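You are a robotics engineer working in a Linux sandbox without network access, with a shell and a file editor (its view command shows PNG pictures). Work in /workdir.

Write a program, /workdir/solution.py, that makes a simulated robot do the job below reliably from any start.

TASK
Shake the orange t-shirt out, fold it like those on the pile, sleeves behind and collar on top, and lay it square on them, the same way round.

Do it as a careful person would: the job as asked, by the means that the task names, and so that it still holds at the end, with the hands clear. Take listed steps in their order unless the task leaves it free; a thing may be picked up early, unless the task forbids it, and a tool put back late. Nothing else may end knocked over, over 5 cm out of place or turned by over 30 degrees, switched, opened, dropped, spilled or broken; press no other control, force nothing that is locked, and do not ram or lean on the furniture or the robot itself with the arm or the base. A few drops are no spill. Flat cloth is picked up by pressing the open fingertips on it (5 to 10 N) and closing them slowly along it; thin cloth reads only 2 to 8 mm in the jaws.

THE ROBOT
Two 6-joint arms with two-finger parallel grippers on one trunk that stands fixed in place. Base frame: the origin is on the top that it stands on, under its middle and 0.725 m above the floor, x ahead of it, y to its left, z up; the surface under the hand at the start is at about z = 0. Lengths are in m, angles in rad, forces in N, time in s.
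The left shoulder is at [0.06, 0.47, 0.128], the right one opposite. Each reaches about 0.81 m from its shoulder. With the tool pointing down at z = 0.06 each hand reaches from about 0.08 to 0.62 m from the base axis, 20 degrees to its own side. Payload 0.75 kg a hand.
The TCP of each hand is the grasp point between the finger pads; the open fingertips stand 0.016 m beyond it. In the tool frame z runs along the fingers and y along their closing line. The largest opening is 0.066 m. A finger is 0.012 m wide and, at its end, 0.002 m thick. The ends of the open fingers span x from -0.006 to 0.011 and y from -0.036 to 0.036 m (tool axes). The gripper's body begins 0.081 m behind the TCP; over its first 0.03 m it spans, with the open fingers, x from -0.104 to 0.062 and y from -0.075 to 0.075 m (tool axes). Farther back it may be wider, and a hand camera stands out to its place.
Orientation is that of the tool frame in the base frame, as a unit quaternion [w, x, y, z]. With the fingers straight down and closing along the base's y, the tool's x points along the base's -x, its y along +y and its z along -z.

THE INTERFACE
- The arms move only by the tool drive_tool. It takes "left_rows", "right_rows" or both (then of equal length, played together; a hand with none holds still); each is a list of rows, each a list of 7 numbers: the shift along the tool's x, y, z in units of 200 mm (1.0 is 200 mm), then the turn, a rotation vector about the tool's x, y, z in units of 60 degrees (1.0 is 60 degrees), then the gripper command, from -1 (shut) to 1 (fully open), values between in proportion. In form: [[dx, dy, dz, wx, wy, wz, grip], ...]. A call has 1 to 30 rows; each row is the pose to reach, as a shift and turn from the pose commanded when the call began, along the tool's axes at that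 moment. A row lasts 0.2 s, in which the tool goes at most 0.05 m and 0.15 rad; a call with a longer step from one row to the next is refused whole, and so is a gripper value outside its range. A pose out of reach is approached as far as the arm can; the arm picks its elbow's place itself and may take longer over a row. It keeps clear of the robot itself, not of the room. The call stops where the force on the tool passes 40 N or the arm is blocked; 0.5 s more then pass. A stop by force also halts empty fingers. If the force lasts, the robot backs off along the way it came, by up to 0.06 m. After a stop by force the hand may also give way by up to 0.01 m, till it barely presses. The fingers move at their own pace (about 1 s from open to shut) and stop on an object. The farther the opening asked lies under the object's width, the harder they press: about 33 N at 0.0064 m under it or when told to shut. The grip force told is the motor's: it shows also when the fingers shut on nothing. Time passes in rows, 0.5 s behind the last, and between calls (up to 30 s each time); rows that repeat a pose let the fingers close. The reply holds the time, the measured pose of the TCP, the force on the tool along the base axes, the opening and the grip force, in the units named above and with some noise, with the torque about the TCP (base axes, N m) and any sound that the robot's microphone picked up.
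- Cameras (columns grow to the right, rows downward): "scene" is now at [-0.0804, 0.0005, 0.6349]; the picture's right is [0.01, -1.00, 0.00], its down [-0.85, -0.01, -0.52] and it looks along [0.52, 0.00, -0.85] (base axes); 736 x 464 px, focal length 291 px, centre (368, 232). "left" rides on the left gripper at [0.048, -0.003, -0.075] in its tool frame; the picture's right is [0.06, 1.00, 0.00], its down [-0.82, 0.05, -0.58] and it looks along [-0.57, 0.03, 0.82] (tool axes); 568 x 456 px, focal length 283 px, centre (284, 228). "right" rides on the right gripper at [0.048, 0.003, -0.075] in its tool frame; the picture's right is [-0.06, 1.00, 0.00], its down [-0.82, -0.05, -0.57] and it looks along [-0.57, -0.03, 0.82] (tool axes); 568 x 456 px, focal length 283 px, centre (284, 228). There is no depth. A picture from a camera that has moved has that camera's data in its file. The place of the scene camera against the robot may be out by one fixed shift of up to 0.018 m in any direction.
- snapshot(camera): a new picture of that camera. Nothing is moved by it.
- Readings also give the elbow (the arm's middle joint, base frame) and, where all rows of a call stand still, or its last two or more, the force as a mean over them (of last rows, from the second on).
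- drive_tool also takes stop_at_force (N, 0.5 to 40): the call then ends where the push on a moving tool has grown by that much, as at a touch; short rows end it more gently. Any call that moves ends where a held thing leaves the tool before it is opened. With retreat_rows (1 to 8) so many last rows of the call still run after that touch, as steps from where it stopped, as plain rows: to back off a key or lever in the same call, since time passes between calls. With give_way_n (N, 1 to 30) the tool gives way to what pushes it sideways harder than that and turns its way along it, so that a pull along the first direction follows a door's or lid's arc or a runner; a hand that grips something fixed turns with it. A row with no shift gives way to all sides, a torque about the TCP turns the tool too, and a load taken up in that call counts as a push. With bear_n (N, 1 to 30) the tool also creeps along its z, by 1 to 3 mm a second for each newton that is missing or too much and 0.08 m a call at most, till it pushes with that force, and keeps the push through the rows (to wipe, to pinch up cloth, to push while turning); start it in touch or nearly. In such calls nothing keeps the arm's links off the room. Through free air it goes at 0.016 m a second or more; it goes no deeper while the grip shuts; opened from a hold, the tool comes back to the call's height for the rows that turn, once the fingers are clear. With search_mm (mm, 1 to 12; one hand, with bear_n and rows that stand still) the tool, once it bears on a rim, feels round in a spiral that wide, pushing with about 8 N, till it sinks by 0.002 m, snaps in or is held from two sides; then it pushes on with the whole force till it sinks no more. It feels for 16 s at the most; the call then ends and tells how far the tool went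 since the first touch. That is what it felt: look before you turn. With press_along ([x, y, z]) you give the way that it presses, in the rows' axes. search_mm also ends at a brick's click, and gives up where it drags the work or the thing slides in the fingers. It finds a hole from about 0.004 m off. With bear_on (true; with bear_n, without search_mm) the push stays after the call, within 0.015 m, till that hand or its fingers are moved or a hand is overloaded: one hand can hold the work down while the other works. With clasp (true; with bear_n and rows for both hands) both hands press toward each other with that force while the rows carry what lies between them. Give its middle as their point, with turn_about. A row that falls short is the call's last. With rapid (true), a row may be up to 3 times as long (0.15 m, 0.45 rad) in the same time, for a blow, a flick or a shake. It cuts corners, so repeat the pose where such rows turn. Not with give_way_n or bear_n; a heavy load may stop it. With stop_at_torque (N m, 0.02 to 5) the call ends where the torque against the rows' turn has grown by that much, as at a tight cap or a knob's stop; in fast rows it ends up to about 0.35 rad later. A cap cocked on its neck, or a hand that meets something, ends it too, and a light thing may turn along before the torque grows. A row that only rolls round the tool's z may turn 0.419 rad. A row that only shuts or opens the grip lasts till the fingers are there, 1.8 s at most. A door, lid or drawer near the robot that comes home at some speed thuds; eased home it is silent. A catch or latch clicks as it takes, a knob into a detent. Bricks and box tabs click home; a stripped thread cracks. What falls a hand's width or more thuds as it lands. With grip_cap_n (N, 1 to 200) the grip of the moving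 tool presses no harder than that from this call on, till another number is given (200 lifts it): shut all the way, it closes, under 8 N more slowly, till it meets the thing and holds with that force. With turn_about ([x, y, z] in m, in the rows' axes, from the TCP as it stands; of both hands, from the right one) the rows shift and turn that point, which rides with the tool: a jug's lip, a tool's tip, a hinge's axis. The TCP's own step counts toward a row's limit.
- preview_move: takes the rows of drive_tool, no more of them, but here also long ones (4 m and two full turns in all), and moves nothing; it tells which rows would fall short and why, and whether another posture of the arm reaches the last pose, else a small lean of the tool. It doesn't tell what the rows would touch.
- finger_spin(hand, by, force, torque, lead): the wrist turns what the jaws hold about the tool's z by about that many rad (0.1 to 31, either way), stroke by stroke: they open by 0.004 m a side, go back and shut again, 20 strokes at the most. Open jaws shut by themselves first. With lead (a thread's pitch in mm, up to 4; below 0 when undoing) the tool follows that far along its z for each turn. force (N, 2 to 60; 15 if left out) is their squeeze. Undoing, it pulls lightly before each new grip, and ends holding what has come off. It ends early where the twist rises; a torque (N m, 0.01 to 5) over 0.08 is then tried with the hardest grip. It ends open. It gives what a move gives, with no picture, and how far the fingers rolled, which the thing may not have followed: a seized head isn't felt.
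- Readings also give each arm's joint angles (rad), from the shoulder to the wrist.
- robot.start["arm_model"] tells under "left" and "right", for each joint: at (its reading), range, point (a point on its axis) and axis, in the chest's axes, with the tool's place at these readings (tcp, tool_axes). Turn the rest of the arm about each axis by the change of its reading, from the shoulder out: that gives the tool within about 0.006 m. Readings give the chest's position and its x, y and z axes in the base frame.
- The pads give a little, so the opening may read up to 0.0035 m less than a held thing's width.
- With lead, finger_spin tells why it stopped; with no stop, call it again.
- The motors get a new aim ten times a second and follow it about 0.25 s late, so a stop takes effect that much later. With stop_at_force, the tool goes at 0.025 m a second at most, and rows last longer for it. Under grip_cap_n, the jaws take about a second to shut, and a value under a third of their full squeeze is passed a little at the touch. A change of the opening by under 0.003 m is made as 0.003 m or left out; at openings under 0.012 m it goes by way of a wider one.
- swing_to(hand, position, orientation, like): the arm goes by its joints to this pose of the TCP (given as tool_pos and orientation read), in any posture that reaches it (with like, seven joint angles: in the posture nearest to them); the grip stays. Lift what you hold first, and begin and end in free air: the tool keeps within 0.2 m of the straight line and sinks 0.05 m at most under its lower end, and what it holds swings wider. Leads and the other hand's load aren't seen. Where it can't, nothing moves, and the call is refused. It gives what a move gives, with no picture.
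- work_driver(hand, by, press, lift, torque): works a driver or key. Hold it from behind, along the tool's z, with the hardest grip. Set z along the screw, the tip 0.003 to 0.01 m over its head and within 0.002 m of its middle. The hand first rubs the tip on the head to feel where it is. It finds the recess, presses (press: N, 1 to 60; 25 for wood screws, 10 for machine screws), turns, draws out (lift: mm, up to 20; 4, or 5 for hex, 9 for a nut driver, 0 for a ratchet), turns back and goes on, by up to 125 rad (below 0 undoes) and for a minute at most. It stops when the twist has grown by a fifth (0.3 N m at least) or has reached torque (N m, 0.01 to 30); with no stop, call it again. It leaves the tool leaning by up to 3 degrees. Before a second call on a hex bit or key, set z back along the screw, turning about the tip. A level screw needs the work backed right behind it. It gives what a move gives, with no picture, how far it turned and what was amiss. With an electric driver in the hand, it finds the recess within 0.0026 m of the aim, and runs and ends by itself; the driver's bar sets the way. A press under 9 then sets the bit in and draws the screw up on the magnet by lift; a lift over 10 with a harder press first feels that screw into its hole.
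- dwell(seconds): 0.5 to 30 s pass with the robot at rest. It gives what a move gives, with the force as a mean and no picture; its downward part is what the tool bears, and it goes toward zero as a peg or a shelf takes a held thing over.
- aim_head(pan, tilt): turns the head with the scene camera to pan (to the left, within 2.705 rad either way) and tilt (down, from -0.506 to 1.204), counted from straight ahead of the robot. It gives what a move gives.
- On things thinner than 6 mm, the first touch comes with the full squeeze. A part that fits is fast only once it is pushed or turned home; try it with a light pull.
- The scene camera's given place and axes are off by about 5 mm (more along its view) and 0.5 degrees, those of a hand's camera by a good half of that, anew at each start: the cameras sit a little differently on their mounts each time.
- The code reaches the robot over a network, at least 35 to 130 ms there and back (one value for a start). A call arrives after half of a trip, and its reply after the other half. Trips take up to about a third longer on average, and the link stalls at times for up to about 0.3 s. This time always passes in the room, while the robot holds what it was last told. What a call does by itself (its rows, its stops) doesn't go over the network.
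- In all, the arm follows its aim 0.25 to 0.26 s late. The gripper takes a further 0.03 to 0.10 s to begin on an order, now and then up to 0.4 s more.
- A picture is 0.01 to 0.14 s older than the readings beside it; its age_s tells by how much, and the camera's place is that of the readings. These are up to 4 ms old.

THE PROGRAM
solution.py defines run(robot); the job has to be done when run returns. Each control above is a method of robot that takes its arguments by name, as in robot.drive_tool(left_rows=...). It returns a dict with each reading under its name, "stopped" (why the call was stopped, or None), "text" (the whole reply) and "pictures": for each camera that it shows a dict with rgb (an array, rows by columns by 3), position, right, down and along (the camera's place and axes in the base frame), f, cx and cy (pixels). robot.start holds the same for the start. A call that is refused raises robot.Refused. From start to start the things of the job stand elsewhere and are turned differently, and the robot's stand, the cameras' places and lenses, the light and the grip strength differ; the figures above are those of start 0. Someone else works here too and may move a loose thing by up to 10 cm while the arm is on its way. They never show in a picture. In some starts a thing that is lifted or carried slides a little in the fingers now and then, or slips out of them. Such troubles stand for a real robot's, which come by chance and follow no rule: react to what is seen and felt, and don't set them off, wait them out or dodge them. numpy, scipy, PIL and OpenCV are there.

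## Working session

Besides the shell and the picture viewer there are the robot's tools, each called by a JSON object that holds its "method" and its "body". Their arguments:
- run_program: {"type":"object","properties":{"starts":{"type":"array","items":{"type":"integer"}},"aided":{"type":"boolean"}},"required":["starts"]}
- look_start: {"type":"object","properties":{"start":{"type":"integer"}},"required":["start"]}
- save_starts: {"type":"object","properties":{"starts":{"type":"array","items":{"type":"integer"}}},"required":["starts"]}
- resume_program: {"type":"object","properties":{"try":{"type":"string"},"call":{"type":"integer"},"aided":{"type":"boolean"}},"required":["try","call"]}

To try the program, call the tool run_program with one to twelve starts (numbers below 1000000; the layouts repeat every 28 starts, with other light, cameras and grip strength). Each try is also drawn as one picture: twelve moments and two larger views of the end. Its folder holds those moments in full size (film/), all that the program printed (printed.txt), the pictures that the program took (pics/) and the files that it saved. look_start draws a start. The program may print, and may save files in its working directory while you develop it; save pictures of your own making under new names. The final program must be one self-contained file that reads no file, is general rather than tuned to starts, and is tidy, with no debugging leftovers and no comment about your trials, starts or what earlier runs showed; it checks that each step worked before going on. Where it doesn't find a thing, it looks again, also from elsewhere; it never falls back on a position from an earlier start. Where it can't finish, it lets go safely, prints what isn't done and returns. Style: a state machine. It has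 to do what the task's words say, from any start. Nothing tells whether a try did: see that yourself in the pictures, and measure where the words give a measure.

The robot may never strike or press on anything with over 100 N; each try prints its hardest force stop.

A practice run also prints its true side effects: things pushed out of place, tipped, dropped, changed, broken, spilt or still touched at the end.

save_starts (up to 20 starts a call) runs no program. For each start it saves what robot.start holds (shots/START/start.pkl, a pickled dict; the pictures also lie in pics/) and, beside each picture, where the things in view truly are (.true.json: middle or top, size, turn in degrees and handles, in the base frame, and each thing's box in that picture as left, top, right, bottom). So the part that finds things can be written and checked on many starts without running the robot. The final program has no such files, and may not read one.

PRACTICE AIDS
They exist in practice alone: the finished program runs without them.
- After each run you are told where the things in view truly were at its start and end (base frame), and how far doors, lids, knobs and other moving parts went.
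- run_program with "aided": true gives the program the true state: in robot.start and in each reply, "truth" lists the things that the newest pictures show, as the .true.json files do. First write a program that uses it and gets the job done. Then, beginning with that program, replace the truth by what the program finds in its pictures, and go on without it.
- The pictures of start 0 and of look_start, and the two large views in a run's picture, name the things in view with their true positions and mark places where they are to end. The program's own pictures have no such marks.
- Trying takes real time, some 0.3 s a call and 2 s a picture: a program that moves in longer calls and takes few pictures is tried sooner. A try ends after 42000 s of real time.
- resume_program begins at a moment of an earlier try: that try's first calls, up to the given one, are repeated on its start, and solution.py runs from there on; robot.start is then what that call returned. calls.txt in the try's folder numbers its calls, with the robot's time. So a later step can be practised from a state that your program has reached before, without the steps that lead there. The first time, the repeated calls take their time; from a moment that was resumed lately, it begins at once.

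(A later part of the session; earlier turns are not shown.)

```bash
cd /workdir/dev; ls -la; cat build.sh; cat dry.py; cat variants.py; cat harness.py
```

```text
total 11120
drwxr-xr-x 3 agent agent    4096 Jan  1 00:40 .
drwxr-xr-x 7 agent agent    4096 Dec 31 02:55 ..
-rw-r--r-- 1 agent agent    4626 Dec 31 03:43 base0.py
-rw-r--r-- 1 agent agent     100 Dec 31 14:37 build.sh
-rw-r--r-- 1 agent agent    1611 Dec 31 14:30 carve.py
drwxr-xr-x 2 agent agent    4096 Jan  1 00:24 cs
-rw-r--r-- 1 agent agent    3247 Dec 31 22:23 dry.py
-rw-r--r-- 1 agent agent     787 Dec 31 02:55 e1.py
-rw-r--r-- 1 agent agent    1379 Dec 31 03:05 e2.py
-rw-r--r-- 1 agent agent    2744 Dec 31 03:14 e3.py
-rw-r--r-- 1 agent agent    1895 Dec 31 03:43 e4.py
-rw-r--r-- 1 agent agent    4229 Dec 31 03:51 e5.py
-rw-r--r-- 1 agent agent    9021 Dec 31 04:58 e6.py
-rw-r--r-- 1 agent agent    8958 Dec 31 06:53 e7.py
-rw-r--r-- 1 agent agent     973 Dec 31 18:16 endm.py
-rw-r--r-- 1 agent agent    3661 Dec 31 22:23 fake.py
-rw-r--r-- 1 agent agent    4150 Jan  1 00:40 fitting.py
-rw-r--r-- 1 agent agent    3478 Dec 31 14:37 fitting_013.py
-rw-r--r-- 1 agent agent    4553 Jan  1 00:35 fitting_018.py
-rw-r--r-- 1 agent agent    2504 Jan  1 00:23 fr.py
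-rw-r--r-- 1 agent agent    1489 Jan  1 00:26 hang.py
-rw-r--r-- 1 agent agent    1948 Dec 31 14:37 harness.py
-rw-r--r-- 1 agent agent    1251 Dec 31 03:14 ids.py
-rw-r--r-- 1 agent agent   23572 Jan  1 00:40 job.py
-rw-r--r-- 1 agent agent   16496 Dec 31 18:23 job_015.py
-rw-r--r-- 1 agent agent   16425 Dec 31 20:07 job_016.py
-rw-r--r-- 1 agent agent   18294 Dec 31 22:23 job_017.py
-rw-r--r-- 1 agent agent   16573 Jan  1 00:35 job_018.py
-rw-r--r-- 1 agent agent    1535 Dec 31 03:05 kin.py
-rw-r--r-- 1 agent agent   14838 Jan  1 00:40 lib.py
-rw-r--r-- 1 agent agent    9956 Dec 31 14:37 lib_013.py
-rw-r--r-- 1 agent agent   12794 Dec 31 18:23 lib_015.py
-rw-r--r-- 1 agent agent   12909 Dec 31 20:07 lib_016.py
-rw-r--r-- 1 agent agent   12808 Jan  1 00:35 lib_018.py
-rw-r--r-- 1 agent agent    1001 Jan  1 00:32 m1.py
-rw-r--r-- 1 agent agent    1412 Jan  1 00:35 m2.py
-rw-r--r-- 1 agent agent    2072 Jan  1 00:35 m3.py
-rw-r--r-- 1 agent agent     934 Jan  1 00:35 m4.py
-rw-r--r-- 1 agent agent    1344 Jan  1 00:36 m5.py
-rw-r--r-- 1 agent agent    1536 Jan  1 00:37 m6.py
-rw-r--r-- 1 agent agent     917 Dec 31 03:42 mont.py
-rw-r--r-- 1 agent agent 1991104 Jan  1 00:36 o.png
-rw-r--r-- 1 agent agent 1356134 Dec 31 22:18 o1.png
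-rw-r--r-- 1 agent agent 2029824 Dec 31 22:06 o2.png
-rw-r--r-- 1 agent agent    3370 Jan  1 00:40 see.py
-rw-r--r-- 1 agent agent    3260 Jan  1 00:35 see_018.py
-rw-r--r-- 1 agent agent    2180 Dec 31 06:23 sh.py
-rw-r--r-- 1 agent agent     704 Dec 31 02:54 sheet.py
-rw-r--r-- 1 agent agent 3202768 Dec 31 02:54 sheet0.png
-rw-r--r-- 1 agent agent 2384426 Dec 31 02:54 sheet1.png
-rw-r--r-- 1 agent agent     881 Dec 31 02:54 t1.py
-rw-r--r-- 1 agent agent    1094 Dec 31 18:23 t10.py
-rw-r--r-- 1 agent agent     622 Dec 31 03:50 t2.py
-rw-r--r-- 1 agent agent     692 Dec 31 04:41 t3.py
-rw-r--r-- 1 agent agent    1000 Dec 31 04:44 t4.py
-rw-r--r-- 1 agent agent     220 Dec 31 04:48 t5.py
-rw-r--r-- 1 agent agent    1523 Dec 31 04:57 t6.py
-rw-r--r-- 1 agent agent     750 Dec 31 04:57 t7.py
-rw-r--r-- 1 agent agent    1541 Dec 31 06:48 t8.py
-rw-r--r-- 1 agent agent    1116 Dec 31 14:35 t9.py
-rw-r--r-- 1 agent agent    1514 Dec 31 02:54 util.py
-rw-r--r-- 1 agent agent     259 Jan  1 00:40 variants.py
cd /workdir/dev; cat lib.py see.py fitting.py harness.py ids.py variants.py job.py > ../solution.py
import os; os.chdir('/tmp')
import sys; sys.path.insert(0,'/workdir/dev')
from fake import *
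exec(open('/workdir/solution.py').read())
def mirrored(line): return [(-t, s) for t, s in line[::-1]]
def poly(pts,hole=None):
    m=np.zeros(map_points(0).shape[:2],np.uint8)
    for p,c in((pts,1),(hole,0)):
        if p is not None: cv2.fillPoly(m,[((np.array(p)-(MAP_X[0],MAP_Y[0]))/MAP_STEP)[:,::-1].round().astype(np.int32)],c)
    return m
half=[NECK,(0.035,-0.011),COLLAR,SEAM,CUFF,CUFF_END,ARMPIT,HEM]; full=np.array(half+mirrored(half)); kite=np.array([(0,-.11),(.02,-.13),(0,-.17),(-.02,-.13)])
strip=[NECK,(0.035,-0.011),COLLAR,(0.093,-0.016),(0.093,-0.424)]; strip=np.array(strip+mirrored(strip))
packet=[NECK,(0.035,-0.011),COLLAR,(0.093,-0.016),(0.093,-0.226)]; packet=np.array(packet+mirrored(packet))
def box(x,y,r=0.012): return poly([(x-r,y-r),(x+r,y-r),(x+r,y+r),(x-r,y+r)])
def shirt(anchor,xy,yaw,front=True):
    F=Frame(np.zeros(2),R(yaw)); F=Frame(np.array(xy)-F.xy(anchor),R(yaw)); return poly(F.xy(full),F.xy(kite) if front else None)
for sid in map(int,sys.argv[1:]):
    print('=====',sid); cnt={}
    Ls=iter([0.39,0.55]*15); View.hanging_length=lambda s,p: next(Ls)
    def mask(s,z=0):
        t=CUR['last']; cnt[t]=cnt.get(t,0)+1
        if t.startswith('find_tips'): return box(.17,.12) if job_ref[0].pose['left'].p[1]<.33 and job_ref[0].opening['left']==0 and (t=='find_tips1')==(JOB[0].holder=='left') else box(.17,-.06)
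        if t=='spread':
            H=np.array([(.1,.3),(.3,.3),(.3,.08),(.24,-.03),(.1,-.13)])
            return poly(H*[1,-1]+[0,.17] if V.get('first')=='right' and cnt[t]==1 else H)
        if t=='take_collar': return poly([(.1,.3),(.24,.2),(.3,.08),(.3,-.13),(.1,-.13)])
        if t=='take_sleeve': return box(.28,.28)
        if t=='lay_by_sleeves': return shirt(HEM,(.3,.3),202)
        if t.startswith('lay_by_diagonal'): return shirt((.093,-.044),(.19,0),200,not os.environ.get('BACK'))
        if t=='turn_over': return shirt((.093,-.044),(.205,-.166),250,cnt[t]>1)
        if t.startswith('take_strip') or t.startswith('fold_sides'): F=Frame(STRIP_MIDDLE-.235*direction(FOLD_LINE),FOLD_LINE+math.pi); return poly(F.xy(strip*(.94,1.02)),F.xy(kite))
        if t.startswith(('drape','release','inspect')): P=JOB[0].pile.frame; return poly(Frame(P.xy(0,-.114),P.yaw+math.pi).xy(packet),Frame(P.xy(0,-.114),P.yaw+math.pi).xy(kite))
        return box(.15,.13,.08)
    View.cloth_mask=mask
    f=Fake(sid); pic=__import__('util').loadpic(f'/workdir/runs/009_start{sid%12}/pics/002_scene.png'); f.pics=lambda c: pic
    zs=iter([0]*3+[1]*99); Spy.shirt=lambda s: dict(own_corners=[[0,0,float(JOB[0].__dict__.get('attempt',0))]]*4,neck=[0,0,0],lies_open=0)
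    _log=log; JOB=[None]; job_ref=[None]; _init=Job.__init__
    def init(s,r): _init(s,r); JOB[0]=s; job_ref[0]=s.arms
    Job.__init__=init
    def log(*a):
        _log(*a)
        if a[0]=='STATE': print('      ',a[1],round(f.clock))
        if a[0]=='TROUBLE' or a[0] in('SHOULDER','HEM','STRIP','PACKET','SPREAD','FINAL') and os.environ.get('V'): print(*a)
    f.pile=find_pile(View(pic)).frame; f.wall=find_pile(View(pic)).frame.origin@[.707,-.707]+.188; run(f); log=_log; Job.__init__=_init; print('       end',round(f.clock))

def variant(s):
    pick, over = [((0.62,0.03),(0.7,-0.05)), ((0.78,-0.13),(0.8,-0.05))][s%2]
    return dict(limit=100, leans=pick, over=over, inset=[0.04,0.043,0.046][s%3], taut=[0.004,0.01][s//2%2], mid=[0.002,0.006][s//4%2], lean3=[-0.45,-0.15][s//6%2])

import pickle as _pk, time as _t
_LOG=open('log.txt','w'); V={}; CUR={'state':'','tag':None,'k':0}
def log(*a):
    if a[0]=='STATE': CUR.update(state=a[1],k=0)
    if a[0]=='TAG': CUR['tag']=a[1]; return
    print(*[np.round(x,3) if isinstance(x,(np.ndarray,float,np.floating)) else x for x in a],file=_LOG); _LOG.flush()
class Spy:
    def __init__(s,robot):
        s.r=robot; s.start=robot.start; s.Refused=robot.Refused; s.n=0; s.rec=[]; s.truth=robot.start.get('truth'); s.arms=None; s.t0=_t.time()
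    def shirt(s):
        T=[x for x in (s.truth or []) if 'orange' in x['name']]
        return T[0] if T else None
    def __getattr__(s,name):
        def f(**kw):
            if name=='snapshot':
                tag=CUR['tag']; CUR['tag']=None
                if not tag: tag=CUR['state']+(str(CUR['k']) if CUR['k'] else ''); CUR['k']+=1
                CUR['last']=tag; log('LOOK',tag)
            cmd={h:(q.p.copy(),q.rotation().as_quat()) for h,q in s.arms.pose.items()} if s.arms else None
            rep=getattr(s.r,name)(**kw); s.n+=1
            if rep.get('truth'): s.truth=rep['truth']
            s.rec.append((name,kw,cmd,{k:v for k,v in rep.items() if k not in('pictures','text')}))
            if name=='snapshot':
                _pk.dump(s.rec,open('rec.pkl','wb')); T=s.shirt()
                log(f'  #{s.n} snap',kw['camera'],*([T['own_corners'],T['neck'],T['lies_open']] if T else []))
            elif name=='drive_tool':
                hs=[h for h in HANDS if h+'_rows' in kw]
                log(f'  #{s.n} t={rep["clock"]} ({_t.time()-s.t0:.0f}s) n={len(kw[hs[0]+"_rows"])}',*[k for k in kw if 'rows' not in k and k!='press_along'],*[f'| {h[0]} {np.round(rep[h+"_tool_pos"],3).tolist()} F{rep[h+"_force"]} w{rep[h+"_width"]}' for h in hs],rep['stopped'] or '')
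            return rep
        return f
def dev_start(robot):
    V.clear(); V.update(variant(start_id(robot))); log('VARIANT',V)
    return Spy(robot)
```

```bash
cd /workdir/dev; cat job.py
```

```text
# ---------------------------------------------------------------- the job

R = math.radians
SHOULDER_HOLD = 0.1     # the holds for the side fold lie this far from the shirt's middle
HEM_HOLD = 0.074
SLEEVE_SPAN = 0.445     # spans between the fingertips that leave the cloth just taut
DIAGONAL_SPAN = 0.384
HELD_LENGTH = 0.359
LAY_LINE = R(70)        # bearing of the line between the hands when the collar is laid out
STRIP = Frame(np.array([0.218, -0.018]), R(62))     # where the shirt is folded to a strip; s runs toward the hem
HELD_WIDTHS = (0.168, 0.17)     # of that strip at the hem and at the collar, while the hands still hold it
STRIP_HEIGHTS = (0.004, 0.012)  # heights between which the cloth's outline lies
PACKET_HEIGHTS = (0.046, 0.066)
ALIKE = (0.0, -math.pi)         # the twist that has both hands face the same way, so that they fit close together
PARKED = {h: pose_for(h, [0.2, SIDE[h] * 0.4, 0.24]) for h in HANDS}
HEAD_AIMS = ((0.1, 1.08), (-0.4, 0.95), (0.7, 0.95))
MOST_REPEATS = 2
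MOST_TROUBLES = 6


def far_tip(points, way, radius):
    """A spot just inside the cloth's farthest corner along a way."""
    if not len(points):
        raise Trouble('the shirt is not in view')
    tip = points[np.argmax(points @ way)]
    return points[np.linalg.norm(points - tip, axis=1) < radius].mean(0)


def pinch_pose(hand, xy, heading=None):
    return pose_for(hand, at(xy, TIP + 0.009), heading, level=True)


def abreast(frame, span, s, z, inward, lean=0.0):
    """Both hands side by side across a frame, their jaws closing along it."""
    return stretched(frame.xy(0, s), frame.yaw + math.pi / 2, span, z, inward, lean * direction(frame.yaw), ALIKE)


def match_shoulder(shape):
    return shape.match(SHOULDER_LINE, LAY_LINE + R(142), R(27), near=(0.165, -0.07), within=0.08)


def neck_offset(shape, frame, s):
    """How far to the right of a frame's middle line the neck lies, at the end that is near s."""
    neck = shape.match(NECK_LINE, frame.yaw + math.pi, R(15), near=frame.xy(0, s), within=0.05)
    return frame.local(neck.frame.origin)[0]


def expect(holds, otherwise):
    if not holds:
        raise Trouble(otherwise)


class Job:
    """The state machine: each state does one step, checks it and returns the next state."""

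    def __init__(self, robot):
        self.robot = robot
        self.arms = Arms(robot)
        self.camera_shift = None
        self.pile = None
        self.holder = 'left'        # the hand that the shirt hangs from first
        self.first_hang = 0.42
        self.front_up = True
        self.turn_heights = None    # of the hem and the shoulder where the side fold turns back
        self.span = None            # between the holds on the strip
        self.aim = None             # the frame that the shirt is drawn along on the pile
        self.repeats = 0
        self.troubles = 0

    def step(self, state):
        """Runs one state and gives the next."""
        log('STATE', state.__name__)  #dev
        try:
            following = state()
        except (Trouble, self.robot.Refused) as trouble:
            print(f'{state.__name__}: {trouble}')
            log('TROUBLE', trouble); self.peek('trouble')  #dev
            self.troubles += 1
            if state == self.give_up:
                return None
            following = self.recover if self.may_start_over(-1) else self.give_up
        self.repeats = self.repeats + 1 if following == state else 0
        return following

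    def may_start_over(self, spare=0):
        if self.arms.reading['clock'] > V['limit']: return False  #dev
        return self.troubles + spare < MOST_TROUBLES

    def again(self, state, why):
        """The same step once more, with the holds as they are."""
        expect(self.repeats < MOST_REPEATS, why)
        print(f'{state.__name__}: {why}; once more')
        log('AGAIN', why)  #dev
        return state

    # ---- looking

    def look(self):
        picture = self.robot.snapshot(camera='scene')['pictures']['scene']
        if self.camera_shift is None:
            self.camera_shift = camera_error(picture)
            log('CAM', self.camera_shift)  #dev
        return View(dict(picture, position=picture['position'] + self.camera_shift))

    def aim_head(self, pan, tilt):
        self.robot.aim_head(pan=pan, tilt=tilt)

    def search(self, find, what):
        """Looks for a thing; where it does not show, again with the hands out of the way and to either side."""
        found = find(self.look())
        if found is None:
            self.arms.move(speed=0.4, **PARKED)
            for aim in HEAD_AIMS:
                if found is None:
                    self.aim_head(*aim)
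                    found = find(self.look())
            self.aim_head(*HEAD_AIMS[0])
        expect(found is not None, f'{what} is not to be seen within reach')
        return found

    def pile_gap(self, xy):
        beyond = abs(self.pile.frame.local(xy)) - (self.pile.width / 2, self.pile.length / 2)
        return np.linalg.norm(np.maximum(beyond, 0), axis=-1)

    def find_middle(self, view):
        """A spot well inside the cloth and near its middle, off the pile if there is one."""
        shape = Silhouette(view, [0.04])
        points = shape.points[shape.depth(shape.points) > 0.025]
        points = points[(abs(np.linalg.norm(points, axis=1) - 0.35) < 0.25) & (self.pile.frame.local(points)[:, 0] < 0.07)]
        if not len(points):
            return None
        on_pile = self.pile_gap(points) < 0.04
        return points[np.argmin(np.linalg.norm(points - shape.points.mean(0), axis=1) + on_pile)]

    def measure_packet(self):
        """The shirt on the pile: its edges and its neck in the pile's frame, and what is wrong with it."""
        view, pile = self.look(), self.pile
        shape = Silhouette(view, PACKET_HEIGHTS)
        expect(len(shape.points), 'the shirt is not in view')
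        edges = np.percentile(pile.frame.local(shape.points), [0.1, 99.9], axis=0)
        neck = neck_offset(shape, pile.frame, -pile.length / 2)
        log('PACKET', edges.T.ravel(), 'w', edges[1, 0] - edges[0, 0], 'neck', neck, 'pile', pile.width, pile.length)  #dev
        return Packet(*edges.T.ravel(), neck, view.shows_print(pile.frame, (-0.04, 0.08), 0.065))

    # ---- handling

    def take(self, poses, opening=0.04):
        """Pinches the cloth up at these poses and makes sure that each hand holds it."""
        arms = self.arms
        expect(all(self.pile_gap(q.p) > 0.022 for q in poses.values()), 'the spot to pinch is too near the pile')
        arms.move(speed=0.45, opening=dict.fromkeys(poses, opening),
                  **{h: [arms.raised(h, 0.07 * (arms.pose[h].p[2] < 0.09)), q.moved(0.06 * UP)] for h, q in poses.items()})
        arms.move(speed=0.2, **poses)
        arms.pinch(list(poses), 6.0)
        for hand, pose in poses.items():
            log('PINCH', hand, pose.p, arms.measured(hand).p, arms.width(hand))  #dev
            for _ in range(2):
                if not arms.holds(hand):
                    arms.move(speed=0.2, opening={hand: opening + 0.008}, **{hand: [pose.moved(0.02 * UP)] * 5 + [pose]})
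                    arms.pinch([hand], 8.0)
                    log('PINCH again', hand, pose.p, arms.measured(hand).p, arms.width(hand))  #dev
        self.expect_hold(*poses)

    def expect_hold(self, *hands):
        for hand in hands:
            expect(self.arms.holds(hand), f'the {hand} hand holds nothing')

    def let_go(self, *hands, opening=0.04, shift=(0.0, 0.0), to=PARKED):
        arms = self.arms
        arms.move(speed=0.4, opening=dict.fromkeys(hands, opening), jaws_first=True,
                  **{h: [arms.raised(h, 0.012, shift), arms.raised(h, 0.1 * (arms.pose[h].p[2] < 0.2), shift), to[h]]
                     for h in hands})

    def shake_out(self, poses, times):
        """Lifts the shirt to these poses and shakes it."""
        rise = 0.11 * min(self.arms.pose[h].p[2] < 0.2 for h in poses)
        self.arms.move(speed=0.4, **through({h: self.arms.raised(h, rise) for h in poses}, poses))
        self.arms.shake(list(poses), -0.1 * UP, times)
        self.expect_hold(*poses)

    def over_pile(self, s, z, lean=0.0):
        return abreast(self.aim, self.span, s, z, V['over'], lean)

    # ---- states

    def survey(self):
        self.aim_head(*HEAD_AIMS[0])
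        self.pile = self.search(find_pile, 'the pile')
        log('PILE', self.pile.frame.origin, math.degrees(self.pile.frame.yaw))  #dev
        return self.pick_up

    def pick_up(self):
        """Takes the shirt by its middle, however it lies."""
        arms = self.arms
        middle = self.search(self.find_middle, 'the shirt')
        hand = self.holder = 'left' if middle[1] > 0.4 * middle[0] - 0.2 else 'right'
        height = 0.058 if self.pile_gap(middle) > 0.02 else PILE_HEIGHT + 0.026
        arms.move(speed=0.55, opening={hand: 0.042}, **{**PARKED, hand: pose_for(hand, at(middle, height + 0.072))})
        arms.move(**{hand: pose_for(hand, at(middle, height))})
        arms.set_jaws(0.0, hand)
        if not arms.holds(hand):
            self.take({hand: pinch_pose(hand, middle)})
        self.first_hang = 0.42
        return self.find_tips

    def find_tips(self):
        """Twice lets the shirt hang, lays it out in a line and takes its far end with the free hand."""
        arms = self.arms
        for hand, height in ((self.holder, self.first_hang), (OTHER[self.holder], 0.58)):
            free, side = OTHER[hand], SIDE[hand]
            low = {h: arms.pose[h].p[2] < 0.15 for h in HANDS}
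            arms.move(speed=0.45, opening={free: 0.04}, jaws_first=True,
                      **{hand: [arms.raised(hand, 0.12 * low[hand]), pose_for(hand, [0.21, -side * 0.04, height])],
                         free: [arms.raised(free, 0.1 * low[free], (0.0, -0.08 * side)), PARKED[free]]})
            arms.shake([hand], -0.12 * UP, 2)
            length = self.look().hanging_length(arms.measured(hand).p)
            log('LENGTH', length)  #dev
            if length == 0:
                arms.set_jaws(0.04, hand)
            self.expect_hold(hand)
            arms.move(speed=0.3, **{hand: [pose_for(hand, [0.21, -side * 0.06, min(height, length + 0.03)]),
                                           pose_for(hand, [0.21, side * 0.27, np.clip(length - 0.22, 0.06, height - 0.245)])]})
            self.expect_hold(hand)
            self.take({free: pinch_pose(free, far_tip(self.look().cloth_points(), [0, -side], 0.03))})
        return self.spread

    def spread(self):
        """Shakes the shirt out between its two tips and lays it down to see what they are."""
        self.arms.move(speed=0.4, **stretched([0.3, 0.085], R(90), 0.44, 0.39, 0.6))
        self.arms.shake(HANDS, -0.12 * UP, 2)
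        self.peek('hang2')  #dev
        self.expect_hold(*HANDS)
        self.arms.move(speed=0.3, **through(stretched([0.42, 0.125], R(95), 0.434, 0.327, 0.6),
                                            stretched([0.16, 0.085], R(91), 0.41, 0.115, 0.4),
                                            stretched([0.145, 0.085], R(89), 0.42, 0.025, 0.3)))
        self.expect_hold(*HANDS)
        out, across = (self.look().cloth_points() - (0.145, 0.085)).T
        left, right = (np.max(out[abs(across - k) < 0.02], initial=0.0) for k in (0.105, -0.105))
        log('SPREAD', left, right)  #dev
        if min(left, right) > 0.235:
            return self.lay_by_sleeves
        return self.take_sleeve if left > right else self.take_collar

    def take_sleeve(self):
        """The right hand has a sleeve and the left the hem: the left changes to the other sleeve."""
        self.let_go('left', opening=0.035)
        cuff = far_tip(self.look().cloth_points(), direction(R(28)), 0.045)
        self.take({'left': pinch_pose('left', cuff, R(-75))})
        return self.lay_by_sleeves

    def take_collar(self):
        """The left hand has the sleeve: a new hold at the collar brings the tips the other way round."""
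        self.let_go(*HANDS, opening=0.035)
        collar = Silhouette(self.look()).edge([0.145, 0.11], [1.0, 0.0]) - (0.03, 0.0)
        self.holder, self.first_hang = 'right', 0.46
        self.take({'right': pinch_pose('right', collar)})
        return self.find_tips

    def lay_by_sleeves(self):
        """Shakes the shirt out by its sleeves and draws it toward the robot, so that the hem lies flat."""
        span = min(SLEEVE_SPAN, self.arms.span() + 0.04)

        def line(out, z, inward):
            return stretched((0.41, 0.17) + out * direction(R(10)), R(100), span, z, inward)

        self.shake_out(line(-0.05, 0.41, 0.6), 2)
        self.arms.move(speed=0.3, **through(line(0.02, 0.325, 0.5), line(-0.09, 0.285, 0.4), line(-0.26, 0.165, 0.1)))
        self.expect_hold(*HANDS)
        self.peek('hemheld')  #dev
        return self.take_hem

    def take_hem(self):
        """The left hand changes from its sleeve to the hem, on the line of the first side fold."""
        self.arms.move(speed=0.45, opening={'left': 0.04}, jaws_first=True, left=pose_for('left', [0.14, 0.32, 0.28]))
        shape = Silhouette(self.look())
        corner, quality = shape.match(CORNER_LINE, R(200), R(22), near=(0.31, 0.25), within=0.09)
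        log('HEM', quality, math.degrees(corner.yaw), corner.xy(CORNER_LINE[1]))  #dev
        expect(quality > 0.8, 'no corner of the hem lies flat')
        way = direction(corner.yaw)
        spot = shape.edge(corner.xy(HEM_HOLD, -0.35), -way) + 0.028 * way
        self.take({'left': pinch_pose('left', spot, corner.yaw - 2 * math.pi)})
        return self.lay_by_diagonal

    def lay_by_diagonal(self):
        """Shakes the shirt out by the hem and the far sleeve and draws it away, so that the collar lies flat."""
        span, twist = min(DIAGONAL_SPAN, self.arms.span()), (R(-45), 0.0)
        ground = Frame(np.zeros(2), LAY_LINE)

        def line(out, z, inward):
            return stretched(ground.xy(out, 0.09), LAY_LINE, span, z, inward, twist=twist)

        self.shake_out(stretched(ground.xy(0.24, 0.15), LAY_LINE, 0.61 * span, 0.42, (0.3, 0.7), twist=twist, rise=0.71 * span), 3)
        self.shake_out(line(0.24, 0.44, 0.45), 2)
        self.peek('hangA')  #dev
        self.arms.move(speed=0.3, **line(0.085, 0.365, 0.45))
        self.arms.move(speed=0.24, **through(line(0.085, 0.325, 0.4), line(0.17, 0.275, 0.35),
                                             line(0.28, 0.19, 0.3), line(0.4, 0.09, 0.2)))
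        self.expect_hold(*HANDS)
        quality = match_shoulder(Silhouette(self.look())).quality
        log('YOKE', quality)  #dev
        if quality < 0.78:
            return self.again(self.lay_by_diagonal, 'the collar does not lie flat')
        return self.take_shoulder

    def take_shoulder(self):
        """The right hand changes from its sleeve to the shoulder, on the line of the first side fold."""
        self.let_go('right', to={'right': pose_for('right', [0.22, -0.28, 0.2], R(45))})
        view = self.look()
        shape = Silhouette(view)
        yoke, quality = match_shoulder(shape)
        self.front_up = view.shows_print(yoke, (-0.18, -0.07), 0.01)
        log('SHOULDER', quality, math.degrees(yoke.yaw), yoke.origin, self.front_up)  #dev
        expect(quality > 0.76, 'no shoulder lies flat')
        way = direction(yoke.yaw)
        spot = shape.edge(yoke.xy(SHOULDER_HOLD, -0.12), way) - 0.027 * way
        self.take({'right': pinch_pose('right', spot, yoke.yaw - math.pi - R(3))})
        self.turn_heights = np.array([0.184, 0.19])
        return self.fold_sides

    def fold_sides(self):
        """Held along one fold line, the shirt is laid there and back, which puts both sides and sleeves under it."""
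        side = 1 if self.front_up else -1
        back = -side * STRIP.axes()[0]
        turn, rise = self.turn_heights.mean(), self.turn_heights[0] - self.turn_heights[1]

        def line(near, z, inward=0.3, lean=0.0, rise=0.0):
            leans = -lean * np.outer((0.35, 0.25), back)
            return stretched(STRIP.origin + near * back, STRIP.yaw, HELD_LENGTH, z, inward, leans, rise=rise)

        self.shake_out(stretched(STRIP.origin + 0.06, STRIP.yaw, HELD_LENGTH, 0.44, 0.45), 3)
        self.arms.move(speed=0.3, **line(0.075, 0.365, 0.4))
        self.arms.move(speed=0.2, **through(line(0.075, 0.335, 0.4), line(0.02, 0.3), line(-0.06, turn + 0.05, rise=0.6 * rise),
                                            line(-0.135, turn, rise=rise)))
        self.arms.move(speed=0.2, **through(line(-0.07, turn - 0.03, lean=0.4), line(-0.02, 0.087, (0.1, 0.3), 0.9),
                                            line(0.025, 0.04, (0.1, 0.3), 1.0), line(0.076, 0.02, (0.1, 0.3), 1.0)))
        self.expect_hold(*HANDS)
        view = self.look()
        if not view.shows_print(STRIP, (-0.15, -0.03), 0.015):
            self.front_up = not self.front_up
            return self.again(self.fold_sides, 'the front is not on top')
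        widths = Silhouette(view, STRIP_HEIGHTS).band(Frame(STRIP.xy(0, 0.02), STRIP.yaw), 0.09).widths
        excess = np.polyval(np.polyfit(np.linspace(-0.07, 0.11, len(widths)), widths, 1), (0.15, -0.15)) - HELD_WIDTHS
        creases = view.creases(STRIP, sorted((0.0, side * 0.08)), (-0.17, 0.0), 0.012)
        log('HELD', widths, excess, 1e4 * creases, self.turn_heights)  #dev
        if self.repeats < MOST_REPEATS and (creases > 2e-4 or any(abs(excess) > (0.012, 0.008))):
            self.turn_heights -= np.clip(0.8 * excess, -0.012, 0.012)
            return self.again(self.fold_sides, 'the sides are not folded evenly')
        self.let_go(*HANDS, opening=0.024, shift=0.018 * back)
        return self.take_strip

    def take_strip(self):
        """Pinches the strip at its middle, through both of the sides that lie under it."""
        view = self.look()
        self.pile = find_pile(view) or self.search(find_pile, 'the pile')
        shape = Silhouette(view, STRIP_HEIGHTS)
        strip = shape.band(STRIP, 0.15)
        neck, creases = neck_offset(shape, strip.frame, -strip.length / 2), view.creases(strip.frame, (-0.08, 0.08), (-0.17, 0.18), 0.012)
        log('STRIP', strip.frame.origin, math.degrees(strip.frame.yaw), *strip[1:], 'neck', neck, 'creases', 1e4 * creases)  #dev
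        expect(0.405 < strip.length < 0.45 and strip.ragged < 0.025 and 0.14 < min(strip.widths), 'the sides are not folded in')
        if self.may_start_over():
            expect(0.155 < min(strip.widths) and max(strip.widths) < 0.192 and strip.ragged < 0.012 and creases < 3.5e-4
                   and abs(neck) < 0.018, 'the sides are not folded neatly')
        spot = Frame(strip.frame.xy(0, V['mid']), strip.frame.yaw)
        span = np.clip(np.median(strip.widths) - 2 * V['inset'], 0.075, 0.11)
        self.take(abreast(spot, span, 0.0, 0.012, V['leans']), 0.056)
        for _ in range(2):
            missed = [h for h in HANDS if self.arms.width(h) < 0.0048]
            if missed:
                log('THIN', missed)  #dev
                self.arms.move(speed=0.2, opening=dict.fromkeys(HANDS, 0.056), jaws_first=True, **abreast(spot, span, 0.0, 0.04, V['leans']))
                spot = Frame(spot.xy(-0.006 * sum(SIDE[h] for h in missed), 0), spot.yaw)
                span += 0.012 * len(missed)
                self.take(abreast(spot, span, 0.0, 0.012, V['leans']), 0.056)
        self.span = span + V['taut']
        self.arms.move(speed=0.24, **abreast(spot, self.span, 0.0, 0.29, V['leans']))
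        self.expect_hold(*HANDS)
        self.peek('hangP')  #dev
        self.aim = Frame(self.pile.frame.xy(0, -0.003), self.pile.frame.yaw + R(1.5))
        return self.drape

    def drape(self):
        """Draws the two hanging halves over the pile, from its near end to its far one, the collar's half on top."""
        arms, pile = self.arms, self.pile
        across = at(self.aim.axes()[0], 0.0)
        arms.move(speed=0.2, **through(self.over_pile(-0.145, 0.29), self.over_pile(-0.135, 0.255)))
        if not self.repeats: self.peek('ready')  #dev
        lean = V['lean3']
        for s, z, part in ((-0.065, 0.185, 0.25), (0.02, 0.112, 0.65), (0.088, 0.06, 1.0)):
            arms.follow(0.16, across, **self.over_pile(s, z, part * lean))
            log('AT', *(np.append(self.aim.local(q.p + TIP * q.rotation().apply(UP)), (q.p + TIP * q.rotation().apply(UP))[2]) for q in map(arms.measured, HANDS)), self.span)  #dev
        self.expect_hold(*HANDS)
        packet = self.measure_packet()
        middle = (packet.left + packet.right) / 2
        folded = packet.front_up and packet.right - packet.left < pile.width + 0.024
        placed = max(-packet.left, packet.right) < pile.width / 2 + 0.021 and abs(packet.neck - middle) < 0.022
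        if folded and not placed and self.repeats < 1:
            arms.move(speed=0.2, **through(self.over_pile(0.05, 0.115, 0.7 * lean), self.over_pile(-0.02, 0.2, 0.3 * lean),
                                           self.over_pile(-0.1, 0.275)))
            self.aim = Frame(self.aim.xy(-np.clip(middle, -0.015, 0.015), 0), self.aim.yaw - np.clip(2 * packet.neck, -0.07, 0.07))
            return self.again(self.drape, 'the shirt does not lie square on the pile')
        if self.may_start_over():
            expect(folded and placed, 'the shirt does not lie neatly on the pile')
        self.let_go(*HANDS, opening=0.03, shift=0.025 * direction(pile.frame.yaw))
        return self.inspect

    def inspect(self):
        """With the hands clear, compares the shirt with the pile under it."""
        packet, pile = self.measure_packet(), self.pile
        self.arms.move(speed=0.5, opening={'left': 0.066}, left=pose_for('left', at(pile.frame.xy(-0.21, 0.03), 0.09), R(-45), lean=0.55 * direction(R(-45)))); self.robot.snapshot(camera='left')  #dev
        sides = (-packet.left - pile.width / 2, packet.right - pile.width / 2)
        ends = (-packet.near - pile.length / 2, packet.far - pile.length / 2)
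        expect(packet.front_up and max(np.abs([*sides, sum(sides), *ends])) < 0.033, 'the shirt does not lie neatly on the pile')
        print('The shirt is shaken out, folded and laid on the pile.')
        return None

    def recover(self):
        """Goes on from whatever hold is left, or picks the shirt up anew."""
        if self.pile is None:
            return self.survey
        holding = [h for h in HANDS if self.arms.holds(h)][-1:]
        self.let_go(*(h for h in HANDS if h not in holding))
        if not holding:
            return self.pick_up
        self.holder, self.first_hang = holding[0], 0.58
        return self.find_tips

    def give_up(self):
        """Lays down what is still held and takes the hands away."""
        print('Not done: the shirt does not lie neatly folded on the pile.')
        if self.arms.reading['clock'] > 0: return None  #dev
        for hand in HANDS:
            if self.arms.holds(hand) and not self.arms.holds(OTHER[hand]):
                self.arms.move(speed=0.3, **{OTHER[hand]: PARKED[OTHER[hand]],
                                             hand: [self.arms.raised(hand, 0.1), pose_for(hand, [0.22, SIDE[hand] * 0.05, 0.3]),
                                                    pose_for(hand, [0.22, SIDE[hand] * 0.12, 0.06])]})
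            self.let_go(hand)
        return None

    def peek(self, tag): log('TAG', tag); self.robot.snapshot(camera='scene')  #dev


def run(robot):
    robot = dev_start(robot)  #dev
    job = Job(robot)
    robot.arms = job.arms  #dev
    state = job.survey
    while state:
        state = job.step(state)
```

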